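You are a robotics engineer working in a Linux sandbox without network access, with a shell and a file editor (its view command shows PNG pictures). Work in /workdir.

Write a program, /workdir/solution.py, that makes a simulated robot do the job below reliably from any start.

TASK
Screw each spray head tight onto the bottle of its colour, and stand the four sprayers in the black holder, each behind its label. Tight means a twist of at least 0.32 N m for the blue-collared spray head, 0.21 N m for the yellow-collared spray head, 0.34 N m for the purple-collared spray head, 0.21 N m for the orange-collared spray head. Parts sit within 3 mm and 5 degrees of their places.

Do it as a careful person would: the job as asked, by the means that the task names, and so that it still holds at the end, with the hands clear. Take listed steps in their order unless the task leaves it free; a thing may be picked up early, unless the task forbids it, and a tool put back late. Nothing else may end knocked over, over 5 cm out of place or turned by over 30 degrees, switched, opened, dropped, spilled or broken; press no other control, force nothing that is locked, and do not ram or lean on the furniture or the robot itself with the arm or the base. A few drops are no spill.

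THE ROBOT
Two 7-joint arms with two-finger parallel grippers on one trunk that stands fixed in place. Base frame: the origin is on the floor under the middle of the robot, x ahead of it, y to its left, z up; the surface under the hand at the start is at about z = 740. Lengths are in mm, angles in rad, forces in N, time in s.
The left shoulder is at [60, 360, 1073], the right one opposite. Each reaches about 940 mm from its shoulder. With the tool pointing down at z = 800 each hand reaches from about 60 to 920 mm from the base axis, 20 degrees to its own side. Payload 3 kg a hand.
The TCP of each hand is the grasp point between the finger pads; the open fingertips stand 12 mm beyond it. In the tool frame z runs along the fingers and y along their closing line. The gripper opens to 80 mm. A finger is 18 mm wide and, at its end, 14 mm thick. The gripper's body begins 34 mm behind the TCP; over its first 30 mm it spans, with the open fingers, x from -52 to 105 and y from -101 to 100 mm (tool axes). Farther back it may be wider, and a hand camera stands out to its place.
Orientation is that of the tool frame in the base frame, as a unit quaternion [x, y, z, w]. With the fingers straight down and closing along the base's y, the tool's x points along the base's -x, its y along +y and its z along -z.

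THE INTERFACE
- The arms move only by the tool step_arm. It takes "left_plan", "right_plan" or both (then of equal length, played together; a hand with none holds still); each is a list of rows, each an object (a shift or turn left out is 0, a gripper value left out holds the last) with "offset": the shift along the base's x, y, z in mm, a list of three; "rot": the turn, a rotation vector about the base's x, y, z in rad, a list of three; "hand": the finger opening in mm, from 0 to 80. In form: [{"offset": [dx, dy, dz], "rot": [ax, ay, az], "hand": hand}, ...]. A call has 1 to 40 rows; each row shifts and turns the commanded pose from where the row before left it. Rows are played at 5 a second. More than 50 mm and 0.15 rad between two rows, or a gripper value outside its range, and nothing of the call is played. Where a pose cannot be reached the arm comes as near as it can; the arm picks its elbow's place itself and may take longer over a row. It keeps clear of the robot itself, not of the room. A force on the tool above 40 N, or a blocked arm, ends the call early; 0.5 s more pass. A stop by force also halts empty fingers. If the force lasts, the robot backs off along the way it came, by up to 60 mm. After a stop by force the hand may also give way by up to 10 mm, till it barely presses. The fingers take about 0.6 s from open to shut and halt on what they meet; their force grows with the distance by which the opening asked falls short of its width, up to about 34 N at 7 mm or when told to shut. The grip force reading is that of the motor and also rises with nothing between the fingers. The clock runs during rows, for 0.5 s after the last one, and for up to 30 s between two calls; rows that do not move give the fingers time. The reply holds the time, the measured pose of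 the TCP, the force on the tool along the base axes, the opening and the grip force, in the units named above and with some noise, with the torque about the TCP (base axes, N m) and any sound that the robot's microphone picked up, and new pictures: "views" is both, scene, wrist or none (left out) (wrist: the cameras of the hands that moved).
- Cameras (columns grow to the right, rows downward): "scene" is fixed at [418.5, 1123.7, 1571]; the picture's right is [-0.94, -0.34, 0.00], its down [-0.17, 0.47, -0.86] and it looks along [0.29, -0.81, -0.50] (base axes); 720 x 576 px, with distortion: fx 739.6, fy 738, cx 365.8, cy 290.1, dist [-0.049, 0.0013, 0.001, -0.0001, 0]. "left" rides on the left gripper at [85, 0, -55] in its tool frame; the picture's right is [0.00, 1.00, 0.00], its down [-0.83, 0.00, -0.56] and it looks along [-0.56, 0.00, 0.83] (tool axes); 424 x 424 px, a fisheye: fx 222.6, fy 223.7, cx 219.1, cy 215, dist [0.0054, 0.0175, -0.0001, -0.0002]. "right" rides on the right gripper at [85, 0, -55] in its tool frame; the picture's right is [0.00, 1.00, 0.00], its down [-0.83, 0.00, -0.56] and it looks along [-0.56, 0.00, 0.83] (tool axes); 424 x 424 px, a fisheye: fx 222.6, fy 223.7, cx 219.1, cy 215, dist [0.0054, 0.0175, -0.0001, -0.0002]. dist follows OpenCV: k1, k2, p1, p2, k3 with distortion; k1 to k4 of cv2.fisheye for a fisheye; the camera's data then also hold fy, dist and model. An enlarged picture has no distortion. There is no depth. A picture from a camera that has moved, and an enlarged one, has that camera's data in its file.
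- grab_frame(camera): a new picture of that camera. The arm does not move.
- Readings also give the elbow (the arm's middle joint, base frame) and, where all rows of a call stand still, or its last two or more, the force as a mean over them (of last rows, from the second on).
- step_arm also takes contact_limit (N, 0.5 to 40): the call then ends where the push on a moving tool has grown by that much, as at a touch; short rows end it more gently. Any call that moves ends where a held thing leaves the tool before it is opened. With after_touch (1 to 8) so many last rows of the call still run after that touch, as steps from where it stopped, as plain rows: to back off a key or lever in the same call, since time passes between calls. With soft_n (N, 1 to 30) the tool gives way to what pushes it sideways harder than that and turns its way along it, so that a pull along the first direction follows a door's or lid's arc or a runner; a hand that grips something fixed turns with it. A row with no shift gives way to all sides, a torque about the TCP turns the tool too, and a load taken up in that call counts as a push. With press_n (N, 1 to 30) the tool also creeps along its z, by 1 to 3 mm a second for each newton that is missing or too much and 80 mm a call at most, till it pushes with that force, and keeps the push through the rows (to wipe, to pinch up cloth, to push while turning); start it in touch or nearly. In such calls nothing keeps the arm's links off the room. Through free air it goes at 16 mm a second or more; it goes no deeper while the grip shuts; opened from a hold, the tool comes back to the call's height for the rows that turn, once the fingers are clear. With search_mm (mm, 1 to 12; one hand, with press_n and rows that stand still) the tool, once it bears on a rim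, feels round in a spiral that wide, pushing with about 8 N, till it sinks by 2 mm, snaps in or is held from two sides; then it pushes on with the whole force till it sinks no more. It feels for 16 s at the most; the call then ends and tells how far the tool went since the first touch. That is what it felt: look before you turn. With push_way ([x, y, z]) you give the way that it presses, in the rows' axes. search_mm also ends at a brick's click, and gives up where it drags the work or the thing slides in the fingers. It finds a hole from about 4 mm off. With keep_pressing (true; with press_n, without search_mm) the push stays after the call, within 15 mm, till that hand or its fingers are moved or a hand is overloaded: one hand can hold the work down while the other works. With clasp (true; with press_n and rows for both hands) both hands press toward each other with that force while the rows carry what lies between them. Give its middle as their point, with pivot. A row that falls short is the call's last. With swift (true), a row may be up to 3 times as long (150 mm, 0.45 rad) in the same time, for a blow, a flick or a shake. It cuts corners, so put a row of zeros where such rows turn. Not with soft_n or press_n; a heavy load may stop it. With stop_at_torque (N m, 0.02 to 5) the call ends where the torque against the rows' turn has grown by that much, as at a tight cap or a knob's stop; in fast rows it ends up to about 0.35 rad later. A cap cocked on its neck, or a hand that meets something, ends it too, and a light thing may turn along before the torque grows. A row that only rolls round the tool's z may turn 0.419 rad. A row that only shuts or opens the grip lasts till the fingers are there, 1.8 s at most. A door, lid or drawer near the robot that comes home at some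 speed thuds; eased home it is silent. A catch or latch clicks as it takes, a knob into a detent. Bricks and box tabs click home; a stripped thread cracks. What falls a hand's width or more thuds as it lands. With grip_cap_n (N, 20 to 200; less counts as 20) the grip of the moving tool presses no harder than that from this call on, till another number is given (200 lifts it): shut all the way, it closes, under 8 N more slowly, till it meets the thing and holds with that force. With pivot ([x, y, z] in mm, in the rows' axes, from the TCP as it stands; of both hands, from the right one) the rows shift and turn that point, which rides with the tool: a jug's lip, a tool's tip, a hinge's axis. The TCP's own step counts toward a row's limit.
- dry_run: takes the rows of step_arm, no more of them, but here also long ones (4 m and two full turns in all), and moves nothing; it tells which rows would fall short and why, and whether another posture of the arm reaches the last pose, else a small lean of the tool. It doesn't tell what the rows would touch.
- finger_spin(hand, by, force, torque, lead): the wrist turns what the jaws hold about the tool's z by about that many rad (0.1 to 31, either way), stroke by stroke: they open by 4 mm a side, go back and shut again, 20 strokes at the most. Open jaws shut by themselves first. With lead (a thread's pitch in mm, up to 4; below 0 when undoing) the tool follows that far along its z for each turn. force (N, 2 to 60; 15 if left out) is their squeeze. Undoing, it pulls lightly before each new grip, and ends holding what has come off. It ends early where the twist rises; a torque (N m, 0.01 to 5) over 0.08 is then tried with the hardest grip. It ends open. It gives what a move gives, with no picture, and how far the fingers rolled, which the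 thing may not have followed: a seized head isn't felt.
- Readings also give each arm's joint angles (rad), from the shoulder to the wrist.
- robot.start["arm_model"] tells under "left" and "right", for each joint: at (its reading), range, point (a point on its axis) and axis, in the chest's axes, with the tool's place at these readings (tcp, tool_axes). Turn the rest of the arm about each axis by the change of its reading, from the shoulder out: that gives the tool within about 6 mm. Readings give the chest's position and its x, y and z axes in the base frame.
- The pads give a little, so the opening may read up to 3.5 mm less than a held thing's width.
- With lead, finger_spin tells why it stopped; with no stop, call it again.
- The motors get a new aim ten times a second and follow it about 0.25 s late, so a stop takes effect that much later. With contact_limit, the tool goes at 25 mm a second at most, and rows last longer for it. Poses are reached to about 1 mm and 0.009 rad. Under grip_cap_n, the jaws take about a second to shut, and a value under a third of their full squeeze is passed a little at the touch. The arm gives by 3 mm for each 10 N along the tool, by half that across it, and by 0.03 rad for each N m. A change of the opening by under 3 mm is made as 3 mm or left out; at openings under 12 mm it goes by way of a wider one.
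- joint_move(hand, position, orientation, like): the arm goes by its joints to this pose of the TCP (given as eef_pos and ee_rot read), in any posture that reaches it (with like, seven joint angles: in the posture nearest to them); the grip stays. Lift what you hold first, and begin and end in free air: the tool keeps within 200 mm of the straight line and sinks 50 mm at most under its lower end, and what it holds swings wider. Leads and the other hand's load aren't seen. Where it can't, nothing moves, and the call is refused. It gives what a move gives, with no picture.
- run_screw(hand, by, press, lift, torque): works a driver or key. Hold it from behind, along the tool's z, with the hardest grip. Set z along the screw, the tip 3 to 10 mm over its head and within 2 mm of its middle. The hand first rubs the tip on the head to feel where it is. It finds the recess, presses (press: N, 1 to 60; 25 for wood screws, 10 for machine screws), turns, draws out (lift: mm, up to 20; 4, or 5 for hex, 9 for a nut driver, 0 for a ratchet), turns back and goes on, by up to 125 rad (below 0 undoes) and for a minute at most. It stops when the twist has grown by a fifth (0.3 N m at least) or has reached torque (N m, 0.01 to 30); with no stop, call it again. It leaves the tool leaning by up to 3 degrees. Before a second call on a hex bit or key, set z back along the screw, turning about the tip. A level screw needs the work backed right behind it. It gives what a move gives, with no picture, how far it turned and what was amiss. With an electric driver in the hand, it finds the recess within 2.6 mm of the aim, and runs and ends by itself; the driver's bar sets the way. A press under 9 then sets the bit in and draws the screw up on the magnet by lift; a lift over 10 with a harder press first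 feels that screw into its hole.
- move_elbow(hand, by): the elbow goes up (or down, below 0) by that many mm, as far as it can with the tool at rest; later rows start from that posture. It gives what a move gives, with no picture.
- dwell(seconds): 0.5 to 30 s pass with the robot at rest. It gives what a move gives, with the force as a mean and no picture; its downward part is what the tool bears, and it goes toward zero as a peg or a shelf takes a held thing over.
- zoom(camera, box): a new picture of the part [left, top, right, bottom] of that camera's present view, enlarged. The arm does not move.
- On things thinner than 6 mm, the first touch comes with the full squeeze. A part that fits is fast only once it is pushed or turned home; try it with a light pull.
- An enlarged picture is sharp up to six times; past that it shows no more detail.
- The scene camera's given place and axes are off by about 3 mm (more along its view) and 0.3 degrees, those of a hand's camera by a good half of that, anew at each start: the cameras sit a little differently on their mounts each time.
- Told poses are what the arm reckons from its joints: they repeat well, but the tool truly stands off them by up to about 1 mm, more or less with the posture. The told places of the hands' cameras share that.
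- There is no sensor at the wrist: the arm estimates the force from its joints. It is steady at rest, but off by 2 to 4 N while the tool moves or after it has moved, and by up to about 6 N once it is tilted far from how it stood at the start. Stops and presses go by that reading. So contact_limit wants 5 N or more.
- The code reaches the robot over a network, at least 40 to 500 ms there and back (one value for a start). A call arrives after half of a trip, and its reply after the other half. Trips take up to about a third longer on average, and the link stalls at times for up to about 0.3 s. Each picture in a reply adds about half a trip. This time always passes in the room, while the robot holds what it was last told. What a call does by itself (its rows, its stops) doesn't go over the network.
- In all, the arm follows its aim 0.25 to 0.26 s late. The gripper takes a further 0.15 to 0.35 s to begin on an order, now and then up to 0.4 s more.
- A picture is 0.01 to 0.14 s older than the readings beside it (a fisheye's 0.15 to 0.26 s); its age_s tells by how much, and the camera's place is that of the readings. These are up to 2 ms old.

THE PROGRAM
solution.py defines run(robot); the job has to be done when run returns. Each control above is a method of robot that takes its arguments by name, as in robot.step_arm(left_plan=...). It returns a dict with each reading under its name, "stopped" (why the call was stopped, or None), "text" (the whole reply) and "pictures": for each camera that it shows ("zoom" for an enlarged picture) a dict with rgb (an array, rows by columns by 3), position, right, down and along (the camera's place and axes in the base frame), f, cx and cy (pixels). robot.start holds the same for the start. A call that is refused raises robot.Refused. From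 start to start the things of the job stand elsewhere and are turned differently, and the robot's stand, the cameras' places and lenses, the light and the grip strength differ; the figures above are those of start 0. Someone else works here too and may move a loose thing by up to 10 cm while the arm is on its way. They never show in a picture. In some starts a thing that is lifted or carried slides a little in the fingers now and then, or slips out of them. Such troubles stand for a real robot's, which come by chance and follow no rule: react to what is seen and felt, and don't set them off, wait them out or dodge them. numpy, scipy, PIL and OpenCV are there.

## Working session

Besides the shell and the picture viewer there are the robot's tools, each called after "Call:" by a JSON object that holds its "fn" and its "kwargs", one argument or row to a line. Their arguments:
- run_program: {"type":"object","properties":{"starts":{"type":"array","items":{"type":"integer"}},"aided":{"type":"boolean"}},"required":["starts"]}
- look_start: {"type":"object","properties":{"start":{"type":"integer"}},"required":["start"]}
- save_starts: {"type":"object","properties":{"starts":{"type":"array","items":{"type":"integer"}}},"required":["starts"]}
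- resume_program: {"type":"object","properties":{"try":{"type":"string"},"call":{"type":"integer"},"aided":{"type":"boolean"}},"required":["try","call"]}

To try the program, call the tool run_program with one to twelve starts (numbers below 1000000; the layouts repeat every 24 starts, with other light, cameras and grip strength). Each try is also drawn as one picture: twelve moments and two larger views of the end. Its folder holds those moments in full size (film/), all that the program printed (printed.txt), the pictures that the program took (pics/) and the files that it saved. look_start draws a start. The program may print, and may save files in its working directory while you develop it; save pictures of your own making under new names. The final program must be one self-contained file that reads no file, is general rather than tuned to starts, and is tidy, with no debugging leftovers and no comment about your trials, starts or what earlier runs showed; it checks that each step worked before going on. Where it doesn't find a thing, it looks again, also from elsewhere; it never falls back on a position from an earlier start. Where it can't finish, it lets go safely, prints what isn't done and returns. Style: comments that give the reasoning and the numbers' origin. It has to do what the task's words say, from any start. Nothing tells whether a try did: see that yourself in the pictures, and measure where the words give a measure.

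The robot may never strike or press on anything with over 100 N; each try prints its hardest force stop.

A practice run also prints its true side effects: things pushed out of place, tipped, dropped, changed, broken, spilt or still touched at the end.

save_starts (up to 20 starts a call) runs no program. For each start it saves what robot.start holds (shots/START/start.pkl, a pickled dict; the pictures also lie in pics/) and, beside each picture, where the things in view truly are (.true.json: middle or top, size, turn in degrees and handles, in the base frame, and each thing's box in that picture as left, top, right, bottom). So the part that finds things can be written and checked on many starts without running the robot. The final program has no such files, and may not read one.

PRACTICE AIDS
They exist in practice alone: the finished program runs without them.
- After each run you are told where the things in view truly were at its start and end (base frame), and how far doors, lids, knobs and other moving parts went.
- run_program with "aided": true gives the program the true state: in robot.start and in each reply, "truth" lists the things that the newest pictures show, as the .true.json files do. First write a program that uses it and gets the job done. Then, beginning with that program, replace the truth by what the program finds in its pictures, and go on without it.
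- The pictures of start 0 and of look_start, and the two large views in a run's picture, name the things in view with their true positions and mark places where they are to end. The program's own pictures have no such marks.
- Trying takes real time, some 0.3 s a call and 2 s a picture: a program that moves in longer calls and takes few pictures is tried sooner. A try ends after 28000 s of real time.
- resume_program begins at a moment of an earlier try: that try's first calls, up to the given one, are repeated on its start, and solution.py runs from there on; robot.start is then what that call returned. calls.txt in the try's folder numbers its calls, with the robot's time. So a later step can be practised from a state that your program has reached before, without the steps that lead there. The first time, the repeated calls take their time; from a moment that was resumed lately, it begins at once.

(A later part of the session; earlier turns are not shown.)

```bash
cd /workdir && cat > tab.py <<'E'
import pickle,json,numpy as np,sys
def truth(i):
    T={}
    for c in ['scene','left','right']:
        for t in json.load(open(f'shots/{i}/pics/000_{c}.true.json'))['things']: T[t['name']]=t
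    return T
if __name__=='__main__':
  for i in range(24):
    s=pickle.load(open(f'shots/{i}/start.pkl','rb'))
    T=truth(i)
    print('==',i,'L',s['left_eef_pos'],'R',s['right_eef_pos'],'cam',s['pictures']['scene']['position'],s['pictures']['scene']['f'],s['pictures']['left']['f'],s['pictures']['left']['rgb'].shape, s['chest position'])
    for n,t in T.items():
        if 'trigger' in n: continue
        print('   ',n,t['centre'],t.get('size'),t.get('yaw'),t.get('tilt'),t.get('foot_top_z'))
E
python3 tab.py
python3 -c "
import cv2,numpy as np,pickle
for k in range(4):
    ims=[pickle.load(open(f'shots/{i}/start.pkl','rb'))['pictures']['scene']['rgb'][:,:,::-1].copy() for i in range(6*k,6*k+6)]
    for j,im in enumerate(ims): cv2.putText(im,str(6*k+j),(10,30),0,1,(0,255,255),2)
    cv2.imwrite(f'pics/sheet{k}.png',np.vstack([np.hstack(ims[:3]),np.hstack(ims[3:])]))
"
```

```text
== 0 L [487.3, 231.6, 1075.0] R [625.3, -275.7, 1069.7] cam [ 418.5 1123.7 1571. ] 739.6 222.6 (424, 424, 3) [0.1, 0.2, 1073.1]
    blue bottle [719.0, 344.0, 809.0] [79.0, 79.0, 139.0] -91.0 0 [740.0, 879.0]
    yellow bottle [639.0, 199.0, 811.0] [83.0, 83.0, 142.0] -109.0 0 [740.0, 882.0]
    purple bottle [864.0, 354.0, 809.0] [79.0, 79.0, 139.0] -83.0 0 [740.0, 879.0]
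    orange bottle [545.0, 344.0, 811.0] [83.0, 83.0, 142.0] -61.0 0 [740.0, 882.0]
    blue-collared spray head [813.0, -235.0, 839.0] [95.0, 34.0, 178.0] -90.0 0 [750.0, 928.0]
    yellow-collared spray head [603.0, -235.0, 839.0] [95.0, 34.0, 178.0] -90.0 0 [750.0, 928.0]
    purple-collared spray head [673.0, -235.0, 839.0] [95.0, 34.0, 178.0] -90.0 0 [750.0, 928.0]
    orange-collared spray head [743.0, -235.0, 839.0] [95.0, 34.0, 178.0] -90.0 0 [750.0, 928.0]
    lane divider [648.0, -525.0, 775.0] [3.0, 120.0, 58.0] -90.0 0 [746.0, 804.0]
    price ticket [593.0, -585.0, 767.0] [46.0, 4.0, 42.0] -90.0 0 [746.0, 788.0]
== 1 L [577.3, -9.1, 1105.7] R [255.7, -732.0, 1071.7] cam [  201.6 -1032.   1552.4] 739.6 222.6 (424, 424, 3) [-0.0, -0.3, 1073.0]
    blue bottle [650.0, 69.0, 809.0] [79.0, 79.0, 139.0] -92.0 0 [740.0, 879.0]
    yellow bottle [549.0, -109.0, 811.0] [83.0, 83.0, 142.0] -110.0 0 [740.0, 882.0]
    purple bottle [845.0, -19.0, 809.0] [79.0, 79.0, 139.0] -108.0 0 [740.0, 879.0]
    orange bottle [524.0, 35.0, 811.0] [83.0, 83.0, 142.0] -85.0 0 [740.0, 882.0]
    blue-collared spray head [767.0, -467.0, 760.0] [95.0, 34.0, 178.0] -65.0 96 [729.0, 790.0]
    yellow-collared spray head [553.0, -535.0, 839.0] [95.0, 34.0, 178.0] -90.0 0 [750.0, 928.0]
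    purple-collared spray head [623.0, -535.0, 839.0] [95.0, 34.0, 178.0] -90.0 0 [750.0, 928.0]
    orange-collared spray head [693.0, -535.0, 839.0] [95.0, 34.0, 178.0] -90.0 0 [750.0, 928.0]
    price ticket [543.0, -885.0, 767.0] [46.0, 4.0, 42.0] -90.0 0 [746.0, 788.0]
== 2 L [334.0, 29.5, 1143.7] R [460.4, -300.8, 1170.4] cam [ 338.9  675.8 1766.2] 735.4 222.6 (424, 424, 3) [0.1, -0.0, 1073.0]
    blue bottle [612.0, 102.0, 809.0] [79.0, 79.0, 139.0] -108.0 0 [740.0, 879.0]
    yellow bottle [503.0, -117.0, 811.0] [83.0, 83.0, 142.0] -83.0 0 [740.0, 882.0]
    purple bottle [835.0, 56.0, 809.0] [79.0, 79.0, 139.0] -72.0 0 [740.0, 879.0]
    orange bottle [428.0, 51.0, 811.0] [83.0, 83.0, 142.0] -95.0 0 [740.0, 882.0]
    blue-collared spray head [713.0, -485.0, 839.0] [95.0, 34.0, 178.0] -90.0 0 [750.0, 928.0]
    yellow-collared spray head [503.0, -485.0, 839.0] [95.0, 34.0, 178.0] -90.0 0 [750.0, 928.0]
    purple-collared spray head [574.0, -451.0, 766.0] [95.0, 34.0, 178.0] 91.0 101 [728.0, 804.0]
    orange-collared spray head [643.0, -485.0, 839.0] [95.0, 34.0, 178.0] -90.0 0 [750.0, 928.0]
== 3 L [610.4, 315.8, 1118.7] R [653.6, -224.6, 1127.7] cam [  42.2  854.5 2213.1] 739.6 222.6 (424, 424, 3) [0.1, 0.0, 1073.0]
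    blue bottle [714.0, 294.0, 809.0] [79.0, 79.0, 139.0] -97.0 0 [740.0, 879.0]
    yellow bottle [543.0, 99.0, 811.0] [83.0, 83.0, 142.0] -127.0 0 [740.0, 882.0]
    purple bottle [937.0, 274.0, 809.0] [79.0, 79.0, 139.0] -46.0 0 [740.0, 879.0]
    orange bottle [593.0, 265.0, 811.0] [83.0, 83.0, 142.0] 175.0 0 [740.0, 882.0]
    blue-collared spray head [813.0, -285.0, 839.0] [95.0, 34.0, 178.0] -90.0 0 [750.0, 928.0]
    yellow-collared spray head [603.0, -285.0, 839.0] [95.0, 34.0, 178.0] -90.0 0 [750.0, 928.0]
    purple-collared spray head [673.0, -285.0, 839.0] [95.0, 34.0, 178.0] -90.0 0 [750.0, 928.0]
    orange-collared spray head [743.0, -285.0, 839.0] [95.0, 34.0, 178.0] -90.0 0 [750.0, 928.0]
== 4 L [573.6, 200.7, 1106.1] R [487.8, -250.2, 1164.8] cam [ 525.8 -735.2 1457.2] 661.4 222.6 (424, 424, 3) [-0.1, -0.0, 1073.0]
    blue bottle [680.0, 291.0, 809.0] [79.0, 79.0, 139.0] -97.0 0 [740.0, 879.0]
    yellow bottle [544.0, 162.0, 811.0] [83.0, 83.0, 142.0] -122.0 0 [740.0, 882.0]
    purple bottle [866.0, 230.0, 809.0] [79.0, 79.0, 139.0] -156.0 0 [740.0, 879.0]
    orange bottle [557.0, 296.0, 811.0] [83.0, 83.0, 142.0] -87.0 0 [740.0, 882.0]
    blue-collared spray head [813.0, -285.0, 839.0] [95.0, 34.0, 178.0] -90.0 0 [750.0, 928.0]
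    yellow-collared spray head [603.0, -285.0, 839.0] [95.0, 34.0, 178.0] -90.0 0 [750.0, 928.0]
    purple-collared spray head [673.0, -285.0, 839.0] [95.0, 34.0, 178.0] -90.0 0 [750.0, 928.0]
    orange-collared spray head [743.0, -285.0, 839.0] [95.0, 34.0, 178.0] -90.0 0 [750.0, 928.0]
== 5 L [517.6, 246.7, 1165.2] R [490.2, -218.4, 1088.7] cam [ 598.  -581.4 1652.4] 629.7 222.6 (424, 424, 3) [-0.1, 0.2, 1073.0]
    blue bottle [703.0, 307.0, 809.0] [79.0, 79.0, 139.0] -92.0 0 [740.0, 879.0]
    yellow bottle [612.0, 28.0, 811.0] [83.0, 83.0, 142.0] 72.0 0 [740.0, 882.0]
    purple bottle [931.0, 195.0, 809.0] [79.0, 79.0, 139.0] -117.0 0 [740.0, 879.0]
    orange bottle [582.0, 195.0, 811.0] [83.0, 83.0, 142.0] -66.0 0 [740.0, 882.0]
    blue-collared spray head [813.0, -285.0, 839.0] [95.0, 34.0, 178.0] -90.0 0 [750.0, 928.0]
    yellow-collared spray head [603.0, -285.0, 839.0] [95.0, 34.0, 178.0] -90.0 0 [750.0, 928.0]
    purple-collared spray head [673.0, -285.0, 839.0] [95.0, 34.0, 178.0] -90.0 0 [750.0, 928.0]
    orange-collared spray head [743.0, -285.0, 839.0] [95.0, 34.0, 178.0] -90.0 0 [750.0, 928.0]
== 6 L [484.2, 29.7, 1168.2] R [411.3, -372.6, 1142.1] cam [ 432.8 -875.5 1538.2] 677.3 222.6 (424, 424, 3) [0.1, 0.1, 1073.1]
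    blue bottle [617.0, 81.0, 809.0] [79.0, 79.0, 139.0] -81.0 0 [740.0, 879.0]
    yellow bottle [482.0, -30.0, 811.0] [83.0, 83.0, 142.0] -97.0 0 [740.0, 882.0]
    purple bottle [834.0, 55.0, 809.0] [79.0, 79.0, 139.0] -53.0 0 [740.0, 879.0]
    orange bottle [475.0, 104.0, 811.0] [83.0, 83.0, 142.0] -23.0 0 [740.0, 882.0]
    blue-collared spray head [713.0, -485.0, 839.0] [95.0, 34.0, 178.0] -90.0 0 [750.0, 928.0]
    yellow-collared spray head [503.0, -485.0, 839.0] [95.0, 34.0, 178.0] -90.0 0 [750.0, 928.0]
    purple-collared spray head [573.0, -485.0, 839.0] [95.0, 34.0, 178.0] -90.0 0 [750.0, 928.0]
    orange-collared spray head [643.0, -485.0, 839.0] [95.0, 34.0, 178.0] -90.0 0 [750.0, 928.0]
== 7 L [662.3, 221.8, 1131.6] R [523.9, -305.9, 1097.2] cam [ 365.9  988.4 1600.1] 739.6 222.6 (424, 424, 3) [0.1, -0.1, 1073.1]
    blue bottle [714.0, 259.0, 809.0] [79.0, 79.0, 139.0] -88.0 0 [740.0, 879.0]
    yellow bottle [535.0, -8.0, 811.0] [83.0, 83.0, 142.0] -104.0 0 [740.0, 882.0]
    purple bottle [929.0, 132.0, 809.0] [79.0, 79.0, 139.0] -170.0 0 [740.0, 879.0]
    orange bottle [595.0, 159.0, 811.0] [83.0, 83.0, 142.0] -125.0 0 [740.0, 882.0]
    blue-collared spray head [813.0, -335.0, 839.0] [95.0, 34.0, 178.0] -90.0 0 [750.0, 928.0]
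    yellow-collared spray head [603.0, -335.0, 839.0] [95.0, 34.0, 178.0] -90.0 0 [750.0, 928.0]
    purple-collared spray head [673.0, -335.0, 839.0] [95.0, 34.0, 178.0] -90.0 0 [750.0, 928.0]
    orange-collared spray head [743.0, -335.0, 839.0] [95.0, 34.0, 178.0] -90.0 0 [750.0, 928.0]
== 8 L [500.3, 243.8, 1153.3] R [649.5, -144.7, 1149.7] cam [ 586.5  726.3 1573.5] 678.7 222.6 (424, 424, 3) [0.2, 0.1, 1073.2]
    blue bottle [715.0, 387.0, 809.0] [79.0, 79.0, 139.0] -83.0 0 [740.0, 879.0]
    yellow bottle [611.0, 142.0, 811.0] [83.0, 83.0, 142.0] 51.0 0 [740.0, 882.0]
    purple bottle [919.0, 300.0, 809.0] [79.0, 79.0, 139.0] -45.0 0 [740.0, 879.0]
    orange bottle [582.0, 324.0, 811.0] [83.0, 83.0, 142.0] 146.0 0 [740.0, 882.0]
    blue-collared spray head [853.0, -166.0, 766.0] [95.0, 34.0, 178.0] -142.0 101 [729.0, 804.0]
    yellow-collared spray head [603.0, -185.0, 839.0] [95.0, 34.0, 178.0] -90.0 0 [750.0, 928.0]
    purple-collared spray head [673.0, -185.0, 839.0] [95.0, 34.0, 178.0] -90.0 0 [750.0, 928.0]
    orange-collared spray head [743.0, -185.0, 839.0] [95.0, 34.0, 178.0] -90.0 0 [750.0, 928.0]
== 9 L [507.0, 251.1, 1143.8] R [616.9, -148.3, 1071.0] cam [ 123.6 -806.3 2251.9] 739.6 222.6 (424, 424, 3) [-0.1, -0.2, 1072.9]
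    blue bottle [706.0, 349.0, 809.0] [79.0, 79.0, 139.0] -84.0 0 [740.0, 879.0]
    yellow bottle [617.0, 138.0, 811.0] [83.0, 83.0, 142.0] -100.0 0 [740.0, 882.0]
    purple bottle [864.0, 339.0, 809.0] [79.0, 79.0, 139.0] -80.0 0 [740.0, 879.0]
    orange bottle [553.0, 348.0, 811.0] [83.0, 83.0, 142.0] -34.0 0 [740.0, 882.0]
    blue-collared spray head [813.0, -235.0, 839.0] [95.0, 34.0, 178.0] -90.0 0 [750.0, 928.0]
    yellow-collared spray head [603.0, -235.0, 839.0] [95.0, 34.0, 178.0] -90.0 0 [750.0, 928.0]
    purple-collared spray head [673.0, -235.0, 839.0] [95.0, 34.0, 178.0] -90.0 0 [750.0, 928.0]
    orange-collared spray head [743.0, -235.0, 839.0] [95.0, 34.0, 178.0] -90.0 0 [750.0, 928.0]
== 10 L [459.7, 241.8, 1168.6] R [637.1, -240.2, 1132.2] cam [ 443.5  439.2 1714.6] 521.3 222.6 (424, 424, 3) [-0.0, 0.0, 1072.9]
    blue bottle [715.0, 301.0, 809.0] [79.0, 79.0, 139.0] 3.0 0 [740.0, 879.0]
    yellow bottle [590.0, 85.0, 811.0] [83.0, 83.0, 142.0] 177.0 0 [740.0, 882.0]
    purple bottle [941.0, 257.0, 809.0] [79.0, 79.0, 139.0] -58.0 0 [740.0, 879.0]
    orange bottle [542.0, 234.0, 811.0] [83.0, 83.0, 142.0] -94.0 0 [740.0, 882.0]
    blue-collared spray head [813.0, -285.0, 839.0] [95.0, 34.0, 178.0] -90.0 0 [750.0, 928.0]
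    yellow-collared spray head [616.0, -214.0, 764.0] [95.0, 34.0, 178.0] -73.0 101 [729.0, 800.0]
    purple-collared spray head [673.0, -285.0, 839.0] [95.0, 34.0, 178.0] -90.0 0 [750.0, 928.0]
    orange-collared spray head [743.0, -285.0, 839.0] [95.0, 34.0, 178.0] -90.0 0 [750.0, 928.0]
== 11 L [540.0, 299.7, 1066.8] R [527.8, -217.1, 1130.2] cam [  399.1 -1046.3  1574.7] 739.6 222.6 (424, 424, 3) [0.0, -0.1, 1073.1]
    blue bottle [708.0, 310.0, 809.0] [79.0, 79.0, 139.0] -88.0 0 [740.0, 879.0]
    yellow bottle [592.0, 108.0, 811.0] [83.0, 83.0, 142.0] 147.0 0 [740.0, 882.0]
    purple bottle [864.0, 323.0, 809.0] [79.0, 79.0, 139.0] -93.0 0 [740.0, 879.0]
    orange bottle [580.0, 239.0, 811.0] [83.0, 83.0, 142.0] -148.0 0 [740.0, 882.0]
    blue-collared spray head [813.0, -285.0, 839.0] [95.0, 34.0, 178.0] -90.0 0 [750.0, 928.0]
    yellow-collared spray head [594.0, -229.0, 761.0] [95.0, 34.0, 178.0] 61.0 95 [735.0, 786.0]
    purple-collared spray head [673.0, -285.0, 839.0] [95.0, 34.0, 178.0] -90.0 0 [750.0, 928.0]
    orange-collared spray head [743.0, -285.0, 839.0] [95.0, 34.0, 178.0] -90.0 0 [750.0, 928.0]
    folded teal t-shirt [567.0, 623.0, 769.0] [286.0, 372.0, 20.0] -89.0 0 [756.0, 781.0]
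== 12 L [484.5, -36.1, 1115.5] R [472.1, -432.8, 1082.4] cam [ 183.   685.8 1564.8] 739.6 222.6 (424, 424, 3) [-0.1, 0.2, 1073.1]
    blue bottle [605.0, -6.0, 809.0] [79.0, 79.0, 139.0] -176.0 0 [740.0, 879.0]
    yellow bottle [528.0, -214.0, 811.0] [83.0, 83.0, 142.0] -109.0 0 [740.0, 882.0]
    purple bottle [836.0, -39.0, 809.0] [79.0, 79.0, 139.0] -74.0 0 [740.0, 879.0]
    orange bottle [476.0, 8.0, 811.0] [83.0, 83.0, 142.0] -94.0 0 [740.0, 882.0]
    blue-collared spray head [732.0, -579.0, 764.0] [95.0, 34.0, 178.0] 146.0 101 [729.0, 800.0]
    yellow-collared spray head [503.0, -585.0, 839.0] [95.0, 34.0, 178.0] -90.0 0 [750.0, 928.0]
    purple-collared spray head [573.0, -585.0, 839.0] [95.0, 34.0, 178.0] -90.0 0 [750.0, 928.0]
    orange-collared spray head [643.0, -585.0, 839.0] [95.0, 34.0, 178.0] -90.0 0 [750.0, 928.0]
== 13 L [573.8, 268.4, 1114.5] R [583.1, -317.4, 1160.3] cam [  450.  -1048.8  1600.5] 739.6 222.6 (424, 424, 3) [-0.0, 0.0, 1073.0]
    blue bottle [715.0, 295.0, 809.0] [79.0, 79.0, 139.0] -81.0 0 [740.0, 879.0]
    yellow bottle [605.0, 177.0, 811.0] [83.0, 83.0, 142.0] -102.0 0 [740.0, 882.0]
    purple bottle [861.0, 273.0, 809.0] [79.0, 79.0, 139.0] -117.0 0 [740.0, 879.0]
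    orange bottle [545.0, 289.0, 811.0] [83.0, 83.0, 142.0] -93.0 0 [740.0, 882.0]
    blue-collared spray head [813.0, -285.0, 839.0] [95.0, 34.0, 178.0] -90.0 0 [750.0, 928.0]
    yellow-collared spray head [603.0, -285.0, 839.0] [95.0, 34.0, 178.0] -90.0 0 [750.0, 928.0]
    purple-collared spray head [673.0, -285.0, 839.0] [95.0, 34.0, 178.0] -90.0 0 [750.0, 928.0]
    orange-collared spray head [743.0, -285.0, 839.0] [95.0, 34.0, 178.0] -90.0 0 [750.0, 928.0]
== 14 L [498.0, 198.8, 1098.4] R [477.5, -243.1, 1078.2] cam [ 524.9 -745.8 1438.7] 664.4 222.6 (424, 424, 3) [0.1, 0.1, 1073.2]
    blue bottle [696.0, 286.0, 809.0] [79.0, 79.0, 139.0] -88.0 0 [740.0, 879.0]
    yellow bottle [580.0, 156.0, 811.0] [83.0, 83.0, 142.0] 77.0 0 [740.0, 882.0]
    purple bottle [869.0, 248.0, 809.0] [79.0, 79.0, 139.0] -58.0 0 [740.0, 879.0]
    orange bottle [587.0, 296.0, 811.0] [83.0, 83.0, 142.0] -71.0 0 [740.0, 882.0]
    blue-collared spray head [813.0, -285.0, 839.0] [95.0, 34.0, 178.0] -90.0 0 [750.0, 928.0]
    yellow-collared spray head [603.0, -285.0, 839.0] [95.0, 34.0, 178.0] -90.0 0 [750.0, 928.0]
    purple-collared spray head [673.0, -285.0, 839.0] [95.0, 34.0, 178.0] -90.0 0 [750.0, 928.0]
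    orange-collared spray head [743.0, -285.0, 839.0] [95.0, 34.0, 178.0] -90.0 0 [750.0, 928.0]
== 15 L [628.3, 184.9, 1118.1] R [593.3, -339.9, 1078.0] cam [ 283.7  902.2 1737.9] 739.6 222.6 (424, 424, 3) [-0.1, -0.1, 1073.0]
    blue bottle [700.0, 297.0, 809.0] [79.0, 79.0, 139.0] -90.0 0 [740.0, 879.0]
    yellow bottle [633.0, 68.0, 811.0] [83.0, 83.0, 142.0] -86.0 0 [740.0, 882.0]
    purple bottle [932.0, 145.0, 809.0] [79.0, 79.0, 139.0] -16.0 0 [740.0, 879.0]
    orange bottle [573.0, 300.0, 811.0] [83.0, 83.0, 142.0] -117.0 0 [740.0, 882.0]
    blue-collared spray head [813.0, -285.0, 839.0] [95.0, 34.0, 178.0] -90.0 0 [750.0, 928.0]
    yellow-collared spray head [603.0, -285.0, 839.0] [95.0, 34.0, 178.0] -90.0 0 [750.0, 928.0]
    purple-collared spray head [673.0, -285.0, 839.0] [95.0, 34.0, 178.0] -90.0 0 [750.0, 928.0]
    orange-collared spray head [743.0, -285.0, 839.0] [95.0, 34.0, 178.0] -90.0 0 [750.0, 928.0]
    lane divider [648.0, -575.0, 775.0] [3.0, 120.0, 58.0] -90.0 0 [746.0, 804.0]
    price ticket [593.0, -635.0, 767.0] [46.0, 4.0, 42.0] -90.0 0 [746.0, 788.0]
== 16 L [513.2, 197.9, 1122.2] R [616.0, -264.7, 1143.0] cam [ 260.6  941.9 2253.6] 739.6 222.6 (424, 424, 3) [-0.0, -0.1, 1073.0]
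    blue bottle [715.0, 297.0, 809.0] [79.0, 79.0, 139.0] -96.0 0 [740.0, 879.0]
    yellow bottle [581.0, 135.0, 811.0] [83.0, 83.0, 142.0] -92.0 0 [740.0, 882.0]
    purple bottle [888.0, 287.0, 809.0] [79.0, 79.0, 139.0] -64.0 0 [740.0, 879.0]
    orange bottle [545.0, 283.0, 811.0] [83.0, 83.0, 142.0] 91.0 0 [740.0, 882.0]
    blue-collared spray head [813.0, -285.0, 839.0] [95.0, 34.0, 178.0] -90.0 0 [750.0, 928.0]
    yellow-collared spray head [603.0, -285.0, 839.0] [95.0, 34.0, 178.0] -90.0 0 [750.0, 928.0]
    purple-collared spray head [673.0, -285.0, 839.0] [95.0, 34.0, 178.0] -90.0 0 [750.0, 928.0]
    orange-collared spray head [743.0, -285.0, 839.0] [95.0, 34.0, 178.0] -90.0 0 [750.0, 928.0]
== 17 L [565.3, 207.4, 1166.3] R [516.7, -201.2, 1080.6] cam [ 613.5 -679.8 1494.5] 626.5 222.6 (424, 424, 3) [0.2, 0.1, 1073.0]
    blue bottle [706.0, 341.0, 809.0] [79.0, 79.0, 139.0] -89.0 0 [740.0, 879.0]
    yellow bottle [568.0, 79.0, 811.0] [83.0, 83.0, 142.0] 40.0 0 [740.0, 882.0]
    purple bottle [933.0, 265.0, 809.0] [79.0, 79.0, 139.0] -64.0 0 [740.0, 879.0]
    orange bottle [547.0, 309.0, 811.0] [83.0, 83.0, 142.0] 159.0 0 [740.0, 882.0]
    blue-collared spray head [813.0, -235.0, 839.0] [95.0, 34.0, 178.0] -90.0 0 [750.0, 928.0]
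    yellow-collared spray head [603.0, -235.0, 839.0] [95.0, 34.0, 178.0] -90.0 0 [750.0, 928.0]
    purple-collared spray head [673.0, -235.0, 839.0] [95.0, 34.0, 178.0] -90.0 0 [750.0, 928.0]
    orange-collared spray head [743.0, -235.0, 839.0] [95.0, 34.0, 178.0] -90.0 0 [750.0, 928.0]
== 18 L [505.6, 270.1, 1128.2] R [619.6, -313.0, 1108.8] cam [  267.4 -1376.9  1760.6] 739.6 222.6 (424, 424, 3) [0.0, -0.0, 1073.1]
    blue bottle [714.0, 296.0, 809.0] [79.0, 79.0, 139.0] -87.0 0 [740.0, 879.0]
    yellow bottle [595.0, 174.0, 811.0] [83.0, 83.0, 142.0] 26.0 0 [740.0, 882.0]
    purple bottle [890.0, 298.0, 809.0] [79.0, 79.0, 139.0] -91.0 0 [740.0, 879.0]
    orange bottle [541.0, 310.0, 811.0] [83.0, 83.0, 142.0] -91.0 0 [740.0, 882.0]
    blue-collared spray head [813.0, -285.0, 839.0] [95.0, 34.0, 178.0] -90.0 0 [750.0, 928.0]
    yellow-collared spray head [603.0, -285.0, 839.0] [95.0, 34.0, 178.0] -90.0 0 [750.0, 928.0]
    purple-collared spray head [673.0, -285.0, 839.0] [95.0, 34.0, 178.0] -90.0 0 [750.0, 928.0]
    orange-collared spray head [743.0, -285.0, 839.0] [95.0, 34.0, 178.0] -90.0 0 [750.0, 928.0]
    lane divider [648.0, -575.0, 775.0] [3.0, 120.0, 58.0] -90.0 0 [746.0, 804.0]
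== 19 L [496.3, 145.8, 1162.6] R [528.4, -190.7, 1149.6] cam [ 473.7  646.5 1551.8] 573.4 222.6 (424, 424, 3) [-0.1, 0.2, 1073.1]
    blue bottle [697.0, 295.0, 809.0] [79.0, 79.0, 139.0] -90.0 0 [740.0, 879.0]
    yellow bottle [548.0, 61.0, 811.0] [83.0, 83.0, 142.0] 150.0 0 [740.0, 882.0]
    purple bottle [869.0, 219.0, 809.0] [79.0, 79.0, 139.0] -67.0 0 [740.0, 879.0]
    orange bottle [540.0, 190.0, 811.0] [83.0, 83.0, 142.0] -108.0 0 [740.0, 882.0]
    blue-collared spray head [813.0, -285.0, 839.0] [95.0, 34.0, 178.0] -90.0 0 [750.0, 928.0]
    yellow-collared spray head [603.0, -285.0, 839.0] [95.0, 34.0, 178.0] -90.0 0 [750.0, 928.0]
    purple-collared spray head [673.0, -285.0, 839.0] [95.0, 34.0, 178.0] -90.0 0 [750.0, 928.0]
    orange-collared spray head [743.0, -285.0, 839.0] [95.0, 34.0, 178.0] -90.0 0 [750.0, 928.0]
== 20 L [565.4, 308.1, 1125.6] R [653.6, -198.4, 1121.3] cam [ 159.7  974.  2215.6] 739.6 222.6 (424, 424, 3) [-0.1, 0.0, 1072.9]
    blue bottle [690.0, 310.0, 809.0] [79.0, 79.0, 139.0] -96.0 0 [740.0, 879.0]
    yellow bottle [595.0, 179.0, 811.0] [83.0, 83.0, 142.0] -124.0 0 [740.0, 882.0]
    purple bottle [901.0, 309.0, 809.0] [79.0, 79.0, 139.0] -77.0 0 [740.0, 879.0]
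    orange bottle [573.0, 324.0, 811.0] [83.0, 83.0, 142.0] 14.0 0 [740.0, 882.0]
    blue-collared spray head [813.0, -285.0, 839.0] [95.0, 34.0, 178.0] -90.0 0 [750.0, 928.0]
    yellow-collared spray head [603.0, -285.0, 839.0] [95.0, 34.0, 178.0] -90.0 0 [750.0, 928.0]
    purple-collared spray head [673.0, -285.0, 839.0] [95.0, 34.0, 178.0] -90.0 0 [750.0, 928.0]
    orange-collared spray head [743.0, -285.0, 839.0] [95.0, 34.0, 178.0] -90.0 0 [750.0, 928.0]
== 21 L [508.0, 197.0, 1136.8] R [613.0, -245.3, 1115.5] cam [ 425.8  920.6 1754.2] 715.0 222.6 (424, 424, 3) [-0.0, 0.1, 1072.9]
    blue bottle [706.0, 297.0, 809.0] [79.0, 79.0, 139.0] -87.0 0 [740.0, 879.0]
    yellow bottle [548.0, 164.0, 811.0] [83.0, 83.0, 142.0] -119.0 0 [740.0, 882.0]
    purple bottle [904.0, 252.0, 809.0] [79.0, 79.0, 139.0] -89.0 0 [740.0, 879.0]
    orange bottle [543.0, 298.0, 811.0] [83.0, 83.0, 142.0] -64.0 0 [740.0, 882.0]
    blue-collared spray head [813.0, -285.0, 839.0] [95.0, 34.0, 178.0] -90.0 0 [750.0, 928.0]
    yellow-collared spray head [571.0, -266.0, 771.0] [95.0, 34.0, 178.0] 17.0 105 [728.0, 814.0]
    purple-collared spray head [673.0, -285.0, 839.0] [95.0, 34.0, 178.0] -90.0 0 [750.0, 928.0]
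    orange-collared spray head [743.0, -285.0, 839.0] [95.0, 34.0, 178.0] -90.0 0 [750.0, 928.0]
== 22 L [585.1, 356.0, 1165.7] R [606.8, -236.8, 1096.4] cam [ 361.9  740.  1486.6] 639.1 222.6 (424, 424, 3) [0.2, 0.0, 1073.0]
    blue bottle [711.0, 388.0, 809.0] [79.0, 79.0, 139.0] -86.0 0 [740.0, 879.0]
    yellow bottle [558.0, 224.0, 811.0] [83.0, 83.0, 142.0] -101.0 0 [740.0, 882.0]
    purple bottle [908.0, 261.0, 809.0] [79.0, 79.0, 139.0] -136.0 0 [740.0, 879.0]
    orange bottle [596.0, 343.0, 811.0] [83.0, 83.0, 142.0] -78.0 0 [740.0, 882.0]
    blue-collared spray head [813.0, -185.0, 839.0] [95.0, 34.0, 178.0] -90.0 0 [750.0, 928.0]
    yellow-collared spray head [603.0, -185.0, 839.0] [95.0, 34.0, 178.0] -90.0 0 [750.0, 928.0]
    purple-collared spray head [673.0, -185.0, 839.0] [95.0, 34.0, 178.0] -90.0 0 [750.0, 928.0]
    orange-collared spray head [743.0, -185.0, 839.0] [95.0, 34.0, 178.0] -90.0 0 [750.0, 928.0]
    lane divider [648.0, -475.0, 775.0] [3.0, 120.0, 58.0] -90.0 0 [746.0, 804.0]
    price ticket [593.0, -535.0, 767.0] [46.0, 4.0, 42.0] -90.0 0 [746.0, 788.0]
== 23 L [517.5, 266.0, 1131.3] R [618.3, -115.3, 1112.6] cam [ 547.   785.4 1535.3] 548.2 222.6 (424, 424, 3) [0.1, 0.0, 1073.0]
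    blue bottle [707.0, 383.0, 809.0] [79.0, 79.0, 139.0] 176.0 0 [740.0, 879.0]
    yellow bottle [642.0, 268.0, 811.0] [83.0, 83.0, 142.0] -107.0 0 [740.0, 882.0]
    purple bottle [837.0, 394.0, 809.0] [79.0, 79.0, 139.0] -91.0 0 [740.0, 879.0]
    orange bottle [579.0, 383.0, 811.0] [83.0, 83.0, 142.0] -97.0 0 [740.0, 882.0]
    blue-collared spray head [813.0, -185.0, 839.0] [95.0, 34.0, 178.0] -90.0 0 [750.0, 928.0]
    yellow-collared spray head [603.0, -185.0, 839.0] [95.0, 34.0, 178.0] -90.0 0 [750.0, 928.0]
    purple-collared spray head [673.0, -185.0, 839.0] [95.0, 34.0, 178.0] -90.0 0 [750.0, 928.0]
    orange-collared spray head [743.0, -185.0, 839.0] [95.0, 34.0, 178.0] -90.0 0 [750.0, 928.0]
```

View /workdir/pics/sheet0.png

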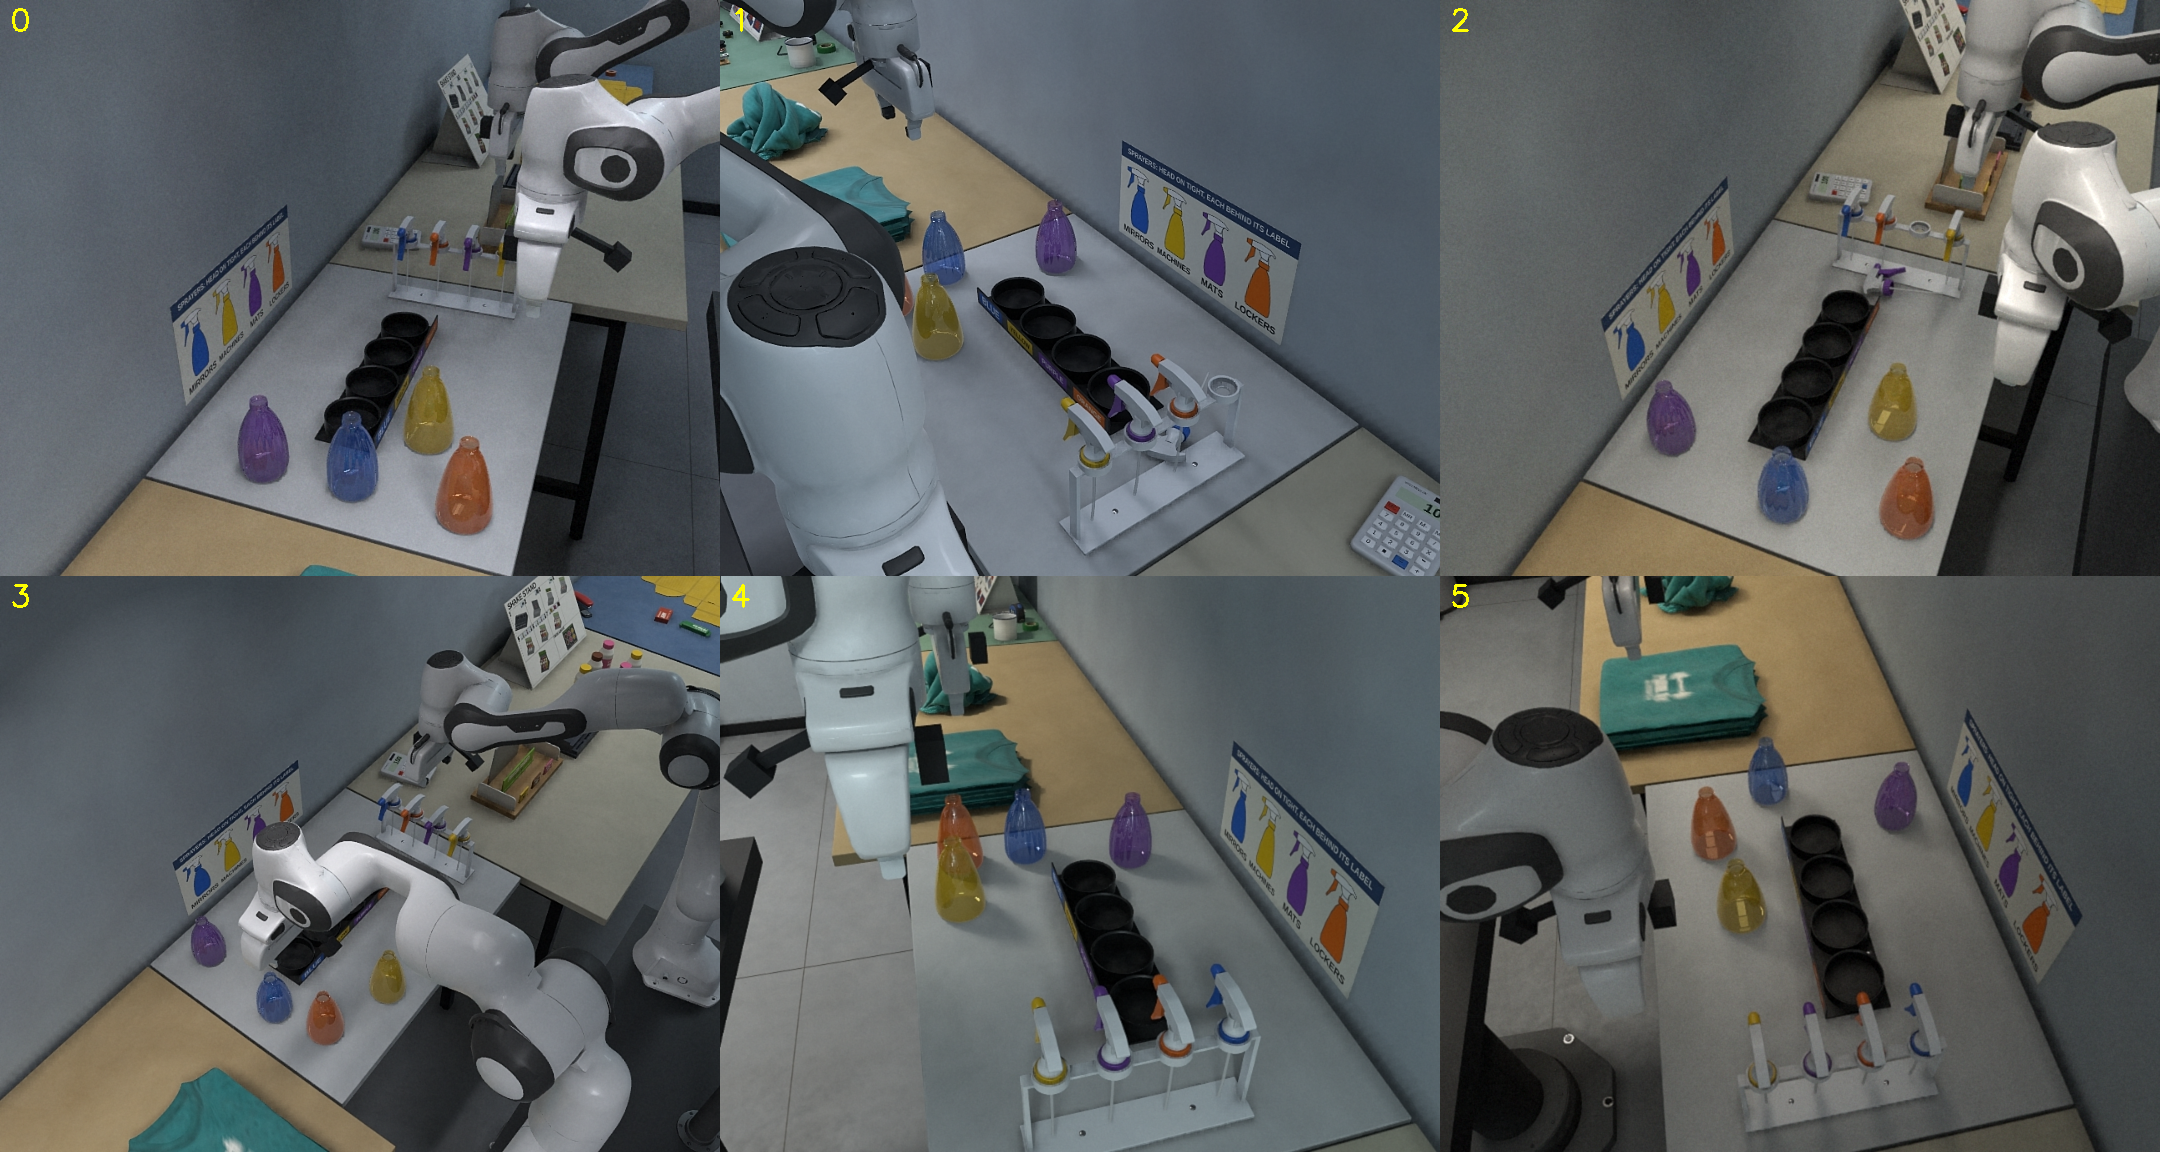

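```bash
cd /workdir && cat > geo.py <<'E'
import numpy as np, cv2
def project(cam,P):
    P=np.atleast_2d(np.asarray(P,float))-np.asarray(cam['position'])
    x=P@np.asarray(cam['right']);y=P@np.asarray(cam['down']);z=P@np.asarray(cam['along'])
    d=cam.get('dist');m=cam.get('model')
    if m=='fisheye':
        r=np.hypot(x,y)+1e-9;t=np.arctan2(r,z)
        td=t*(1+d[0]*t**2+d[1]*t**4+d[2]*t**6+d[3]*t**8)
        a,b=x/r*td,y/r*td
    else:
        a,b=x/z,y/z
        if d is not None and len(d):
            r2=a*a+b*b;k=1+d[0]*r2+d[1]*r2**2+d[4]*r2**3
            a,b=a*k+2*d[2]*a*b+d[3]*(r2+2*a*a),b*k+d[2]*(r2+2*b*b)+2*d[3]*a*b
    return np.stack([cam['f']*a+cam['cx'],cam.get('fy',cam['f'])*b+cam['cy']],1)
E
python3 -c "
import cv2,numpy as np,pickle
from tab import truth
from geo import *
rows=[]
for i in [1,2,8,10,11,12,21]:
    s=pickle.load(open(f'shots/{i}/start.pkl','rb'));T=truth(i)
    t=[t for n,t in T.items() if 'head' in n and t['tilt']>10][0]
    print(i,t,T[t['name'].split('-')[0]+' trigger'])
    r=[]
    for c,h in [('scene',80),('right',70)]:
        p=s['pictures'][c];u=project(p,t['centre'])[0]
        im=cv2.getRectSubPix(p['rgb'][:,:,::-1].copy(),(2*h,2*h),tuple(map(float,u)))
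        im=cv2.resize(im,(480,480),interpolation=cv2.INTER_CUBIC);cv2.putText(im,str(i),(10,30),0,1,(0,255,255),2);r.append(im)
    rows.append(np.vstack(r))
rows.append(rows[0]*0)
cv2.imwrite('pics/lying.png',np.vstack([np.hstack(rows[:4]),np.hstack(rows[4:])]))
"
```

```text
Traceback (most recent call last):
  File "<string>", line 9, in <module>
    print(i,t,T[t['name'].split('-')[0]+' trigger'])
              ~^^^^^^^^^^^^^^^^^^^^^^^^^^^^^^^^^^^^
KeyError: 'blue trigger'
```

View /workdir/pics/lying.png

```text
The path /workdir/pics/lying.png does not exist. Please provide a valid path.
```

```bash
cd /workdir && python3 -c "
import cv2,numpy as np,pickle
from tab import truth
from geo import *
rows=[]
for i in [1,2,8,10,11,12,21]:
    s=pickle.load(open(f'shots/{i}/start.pkl','rb'));T=truth(i)
    t=[t for n,t in T.items() if 'head' in n and t['tilt']>10][0]
    print(i,t,T.get(t['name'].split('-')[0]+' trigger'))
    r=[]
    for c,h in [('scene',80),('right',70)]:
        p=s['pictures'][c];u=project(p,t['centre'])[0]
        im=cv2.getRectSubPix(p['rgb'][:,:,::-1].copy(),(2*h,2*h),tuple(map(float,u)))
        im=cv2.resize(im,(480,480),interpolation=cv2.INTER_CUBIC);cv2.putText(im,str(i),(10,30),0,1,(0,255,255),2);r.append(im)
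    rows.append(np.vstack(r))
rows.append(rows[0]*0)
cv2.imwrite('pics/lying.png',np.vstack([np.hstack(rows[:4]),np.hstack(rows[4:])]))
"
```

```text
1 {'name': 'blue-collared spray head', 'centre': [767.0, -467.0, 760.0], 'size': [95.0, 34.0, 178.0], 'yaw': -65.0, 'tilt': 96, 'foot_top_z': [729.0, 790.0], 'box': [283, 285, 301, 307]} None
2 {'name': 'purple-collared spray head', 'centre': [574.0, -451.0, 766.0], 'size': [95.0, 34.0, 178.0], 'yaw': 91.0, 'tilt': 101, 'foot_top_z': [728.0, 804.0], 'box': [140, 138, 179, 205]} None
8 {'name': 'blue-collared spray head', 'centre': [853.0, -166.0, 766.0], 'size': [95.0, 34.0, 178.0], 'yaw': -142.0, 'tilt': 101, 'foot_top_z': [729.0, 804.0], 'box': [185, 176, 250, 223]} {'name': 'blue trigger', 'centre': [848.0, -112.0, 760.0], 'moves': 'turns', 'axis': [0.18, -0.1, -0.98], 'pivot': [828.0, -95.0, 754.0], 'now': -0.0, 'shut_open': [0.0, 20.0], 'box': [226, 198, 241, 221]}
10 {'name': 'yellow-collared spray head', 'centre': [616.0, -214.0, 764.0], 'size': [95.0, 34.0, 178.0], 'yaw': -73.0, 'tilt': 101, 'foot_top_z': [729.0, 800.0], 'box': [195, 67, 252, 159]} {'name': 'yellow trigger', 'centre': [565.0, -200.0, 755.0], 'moves': 'turns', 'axis': [0.19, 0.03, -0.98], 'pivot': [542.0, -213.0, 750.0], 'now': -0.0, 'shut_open': [0.0, 20.0], 'box': [233, 77, 255, 103]}
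11 {'name': 'yellow-collared spray head', 'centre': [594.0, -229.0, 761.0], 'size': [95.0, 34.0, 178.0], 'yaw': 61.0, 'tilt': 95, 'foot_top_z': [735.0, 786.0], 'box': [176, 125, 242, 197]} {'name': 'yellow trigger', 'centre': [620.0, -276.0, 756.0], 'moves': 'turns', 'axis': [-0.08, 0.05, -1.0], 'pivot': [646.0, -284.0, 754.0], 'now': -0.0, 'shut_open': [0.0, 20.0], 'box': [186, 154, 195, 181]}
12 {'name': 'blue-collared spray head', 'centre': [732.0, -579.0, 764.0], 'size': [95.0, 34.0, 178.0], 'yaw': 146.0, 'tilt': 101, 'foot_top_z': [729.0, 800.0], 'box': [145, 237, 195, 269]} None
21 {'name': 'yellow-collared spray head', 'centre': [571.0, -266.0, 771.0], 'size': [95.0, 34.0, 178.0], 'yaw': 17.0, 'tilt': 105, 'foot_top_z': [728.0, 814.0], 'box': [154, 93, 258, 144]} {'name': 'yellow trigger', 'centre': [558.0, -317.0, 757.0], 'moves': 'turns', 'axis': [-0.01, 0.27, -0.96], 'pivot': [571.0, -340.0, 751.0], 'now': -0.0, 'shut_open': [0.0, 20.0], 'box': [167, 86, 193, 110]}
```

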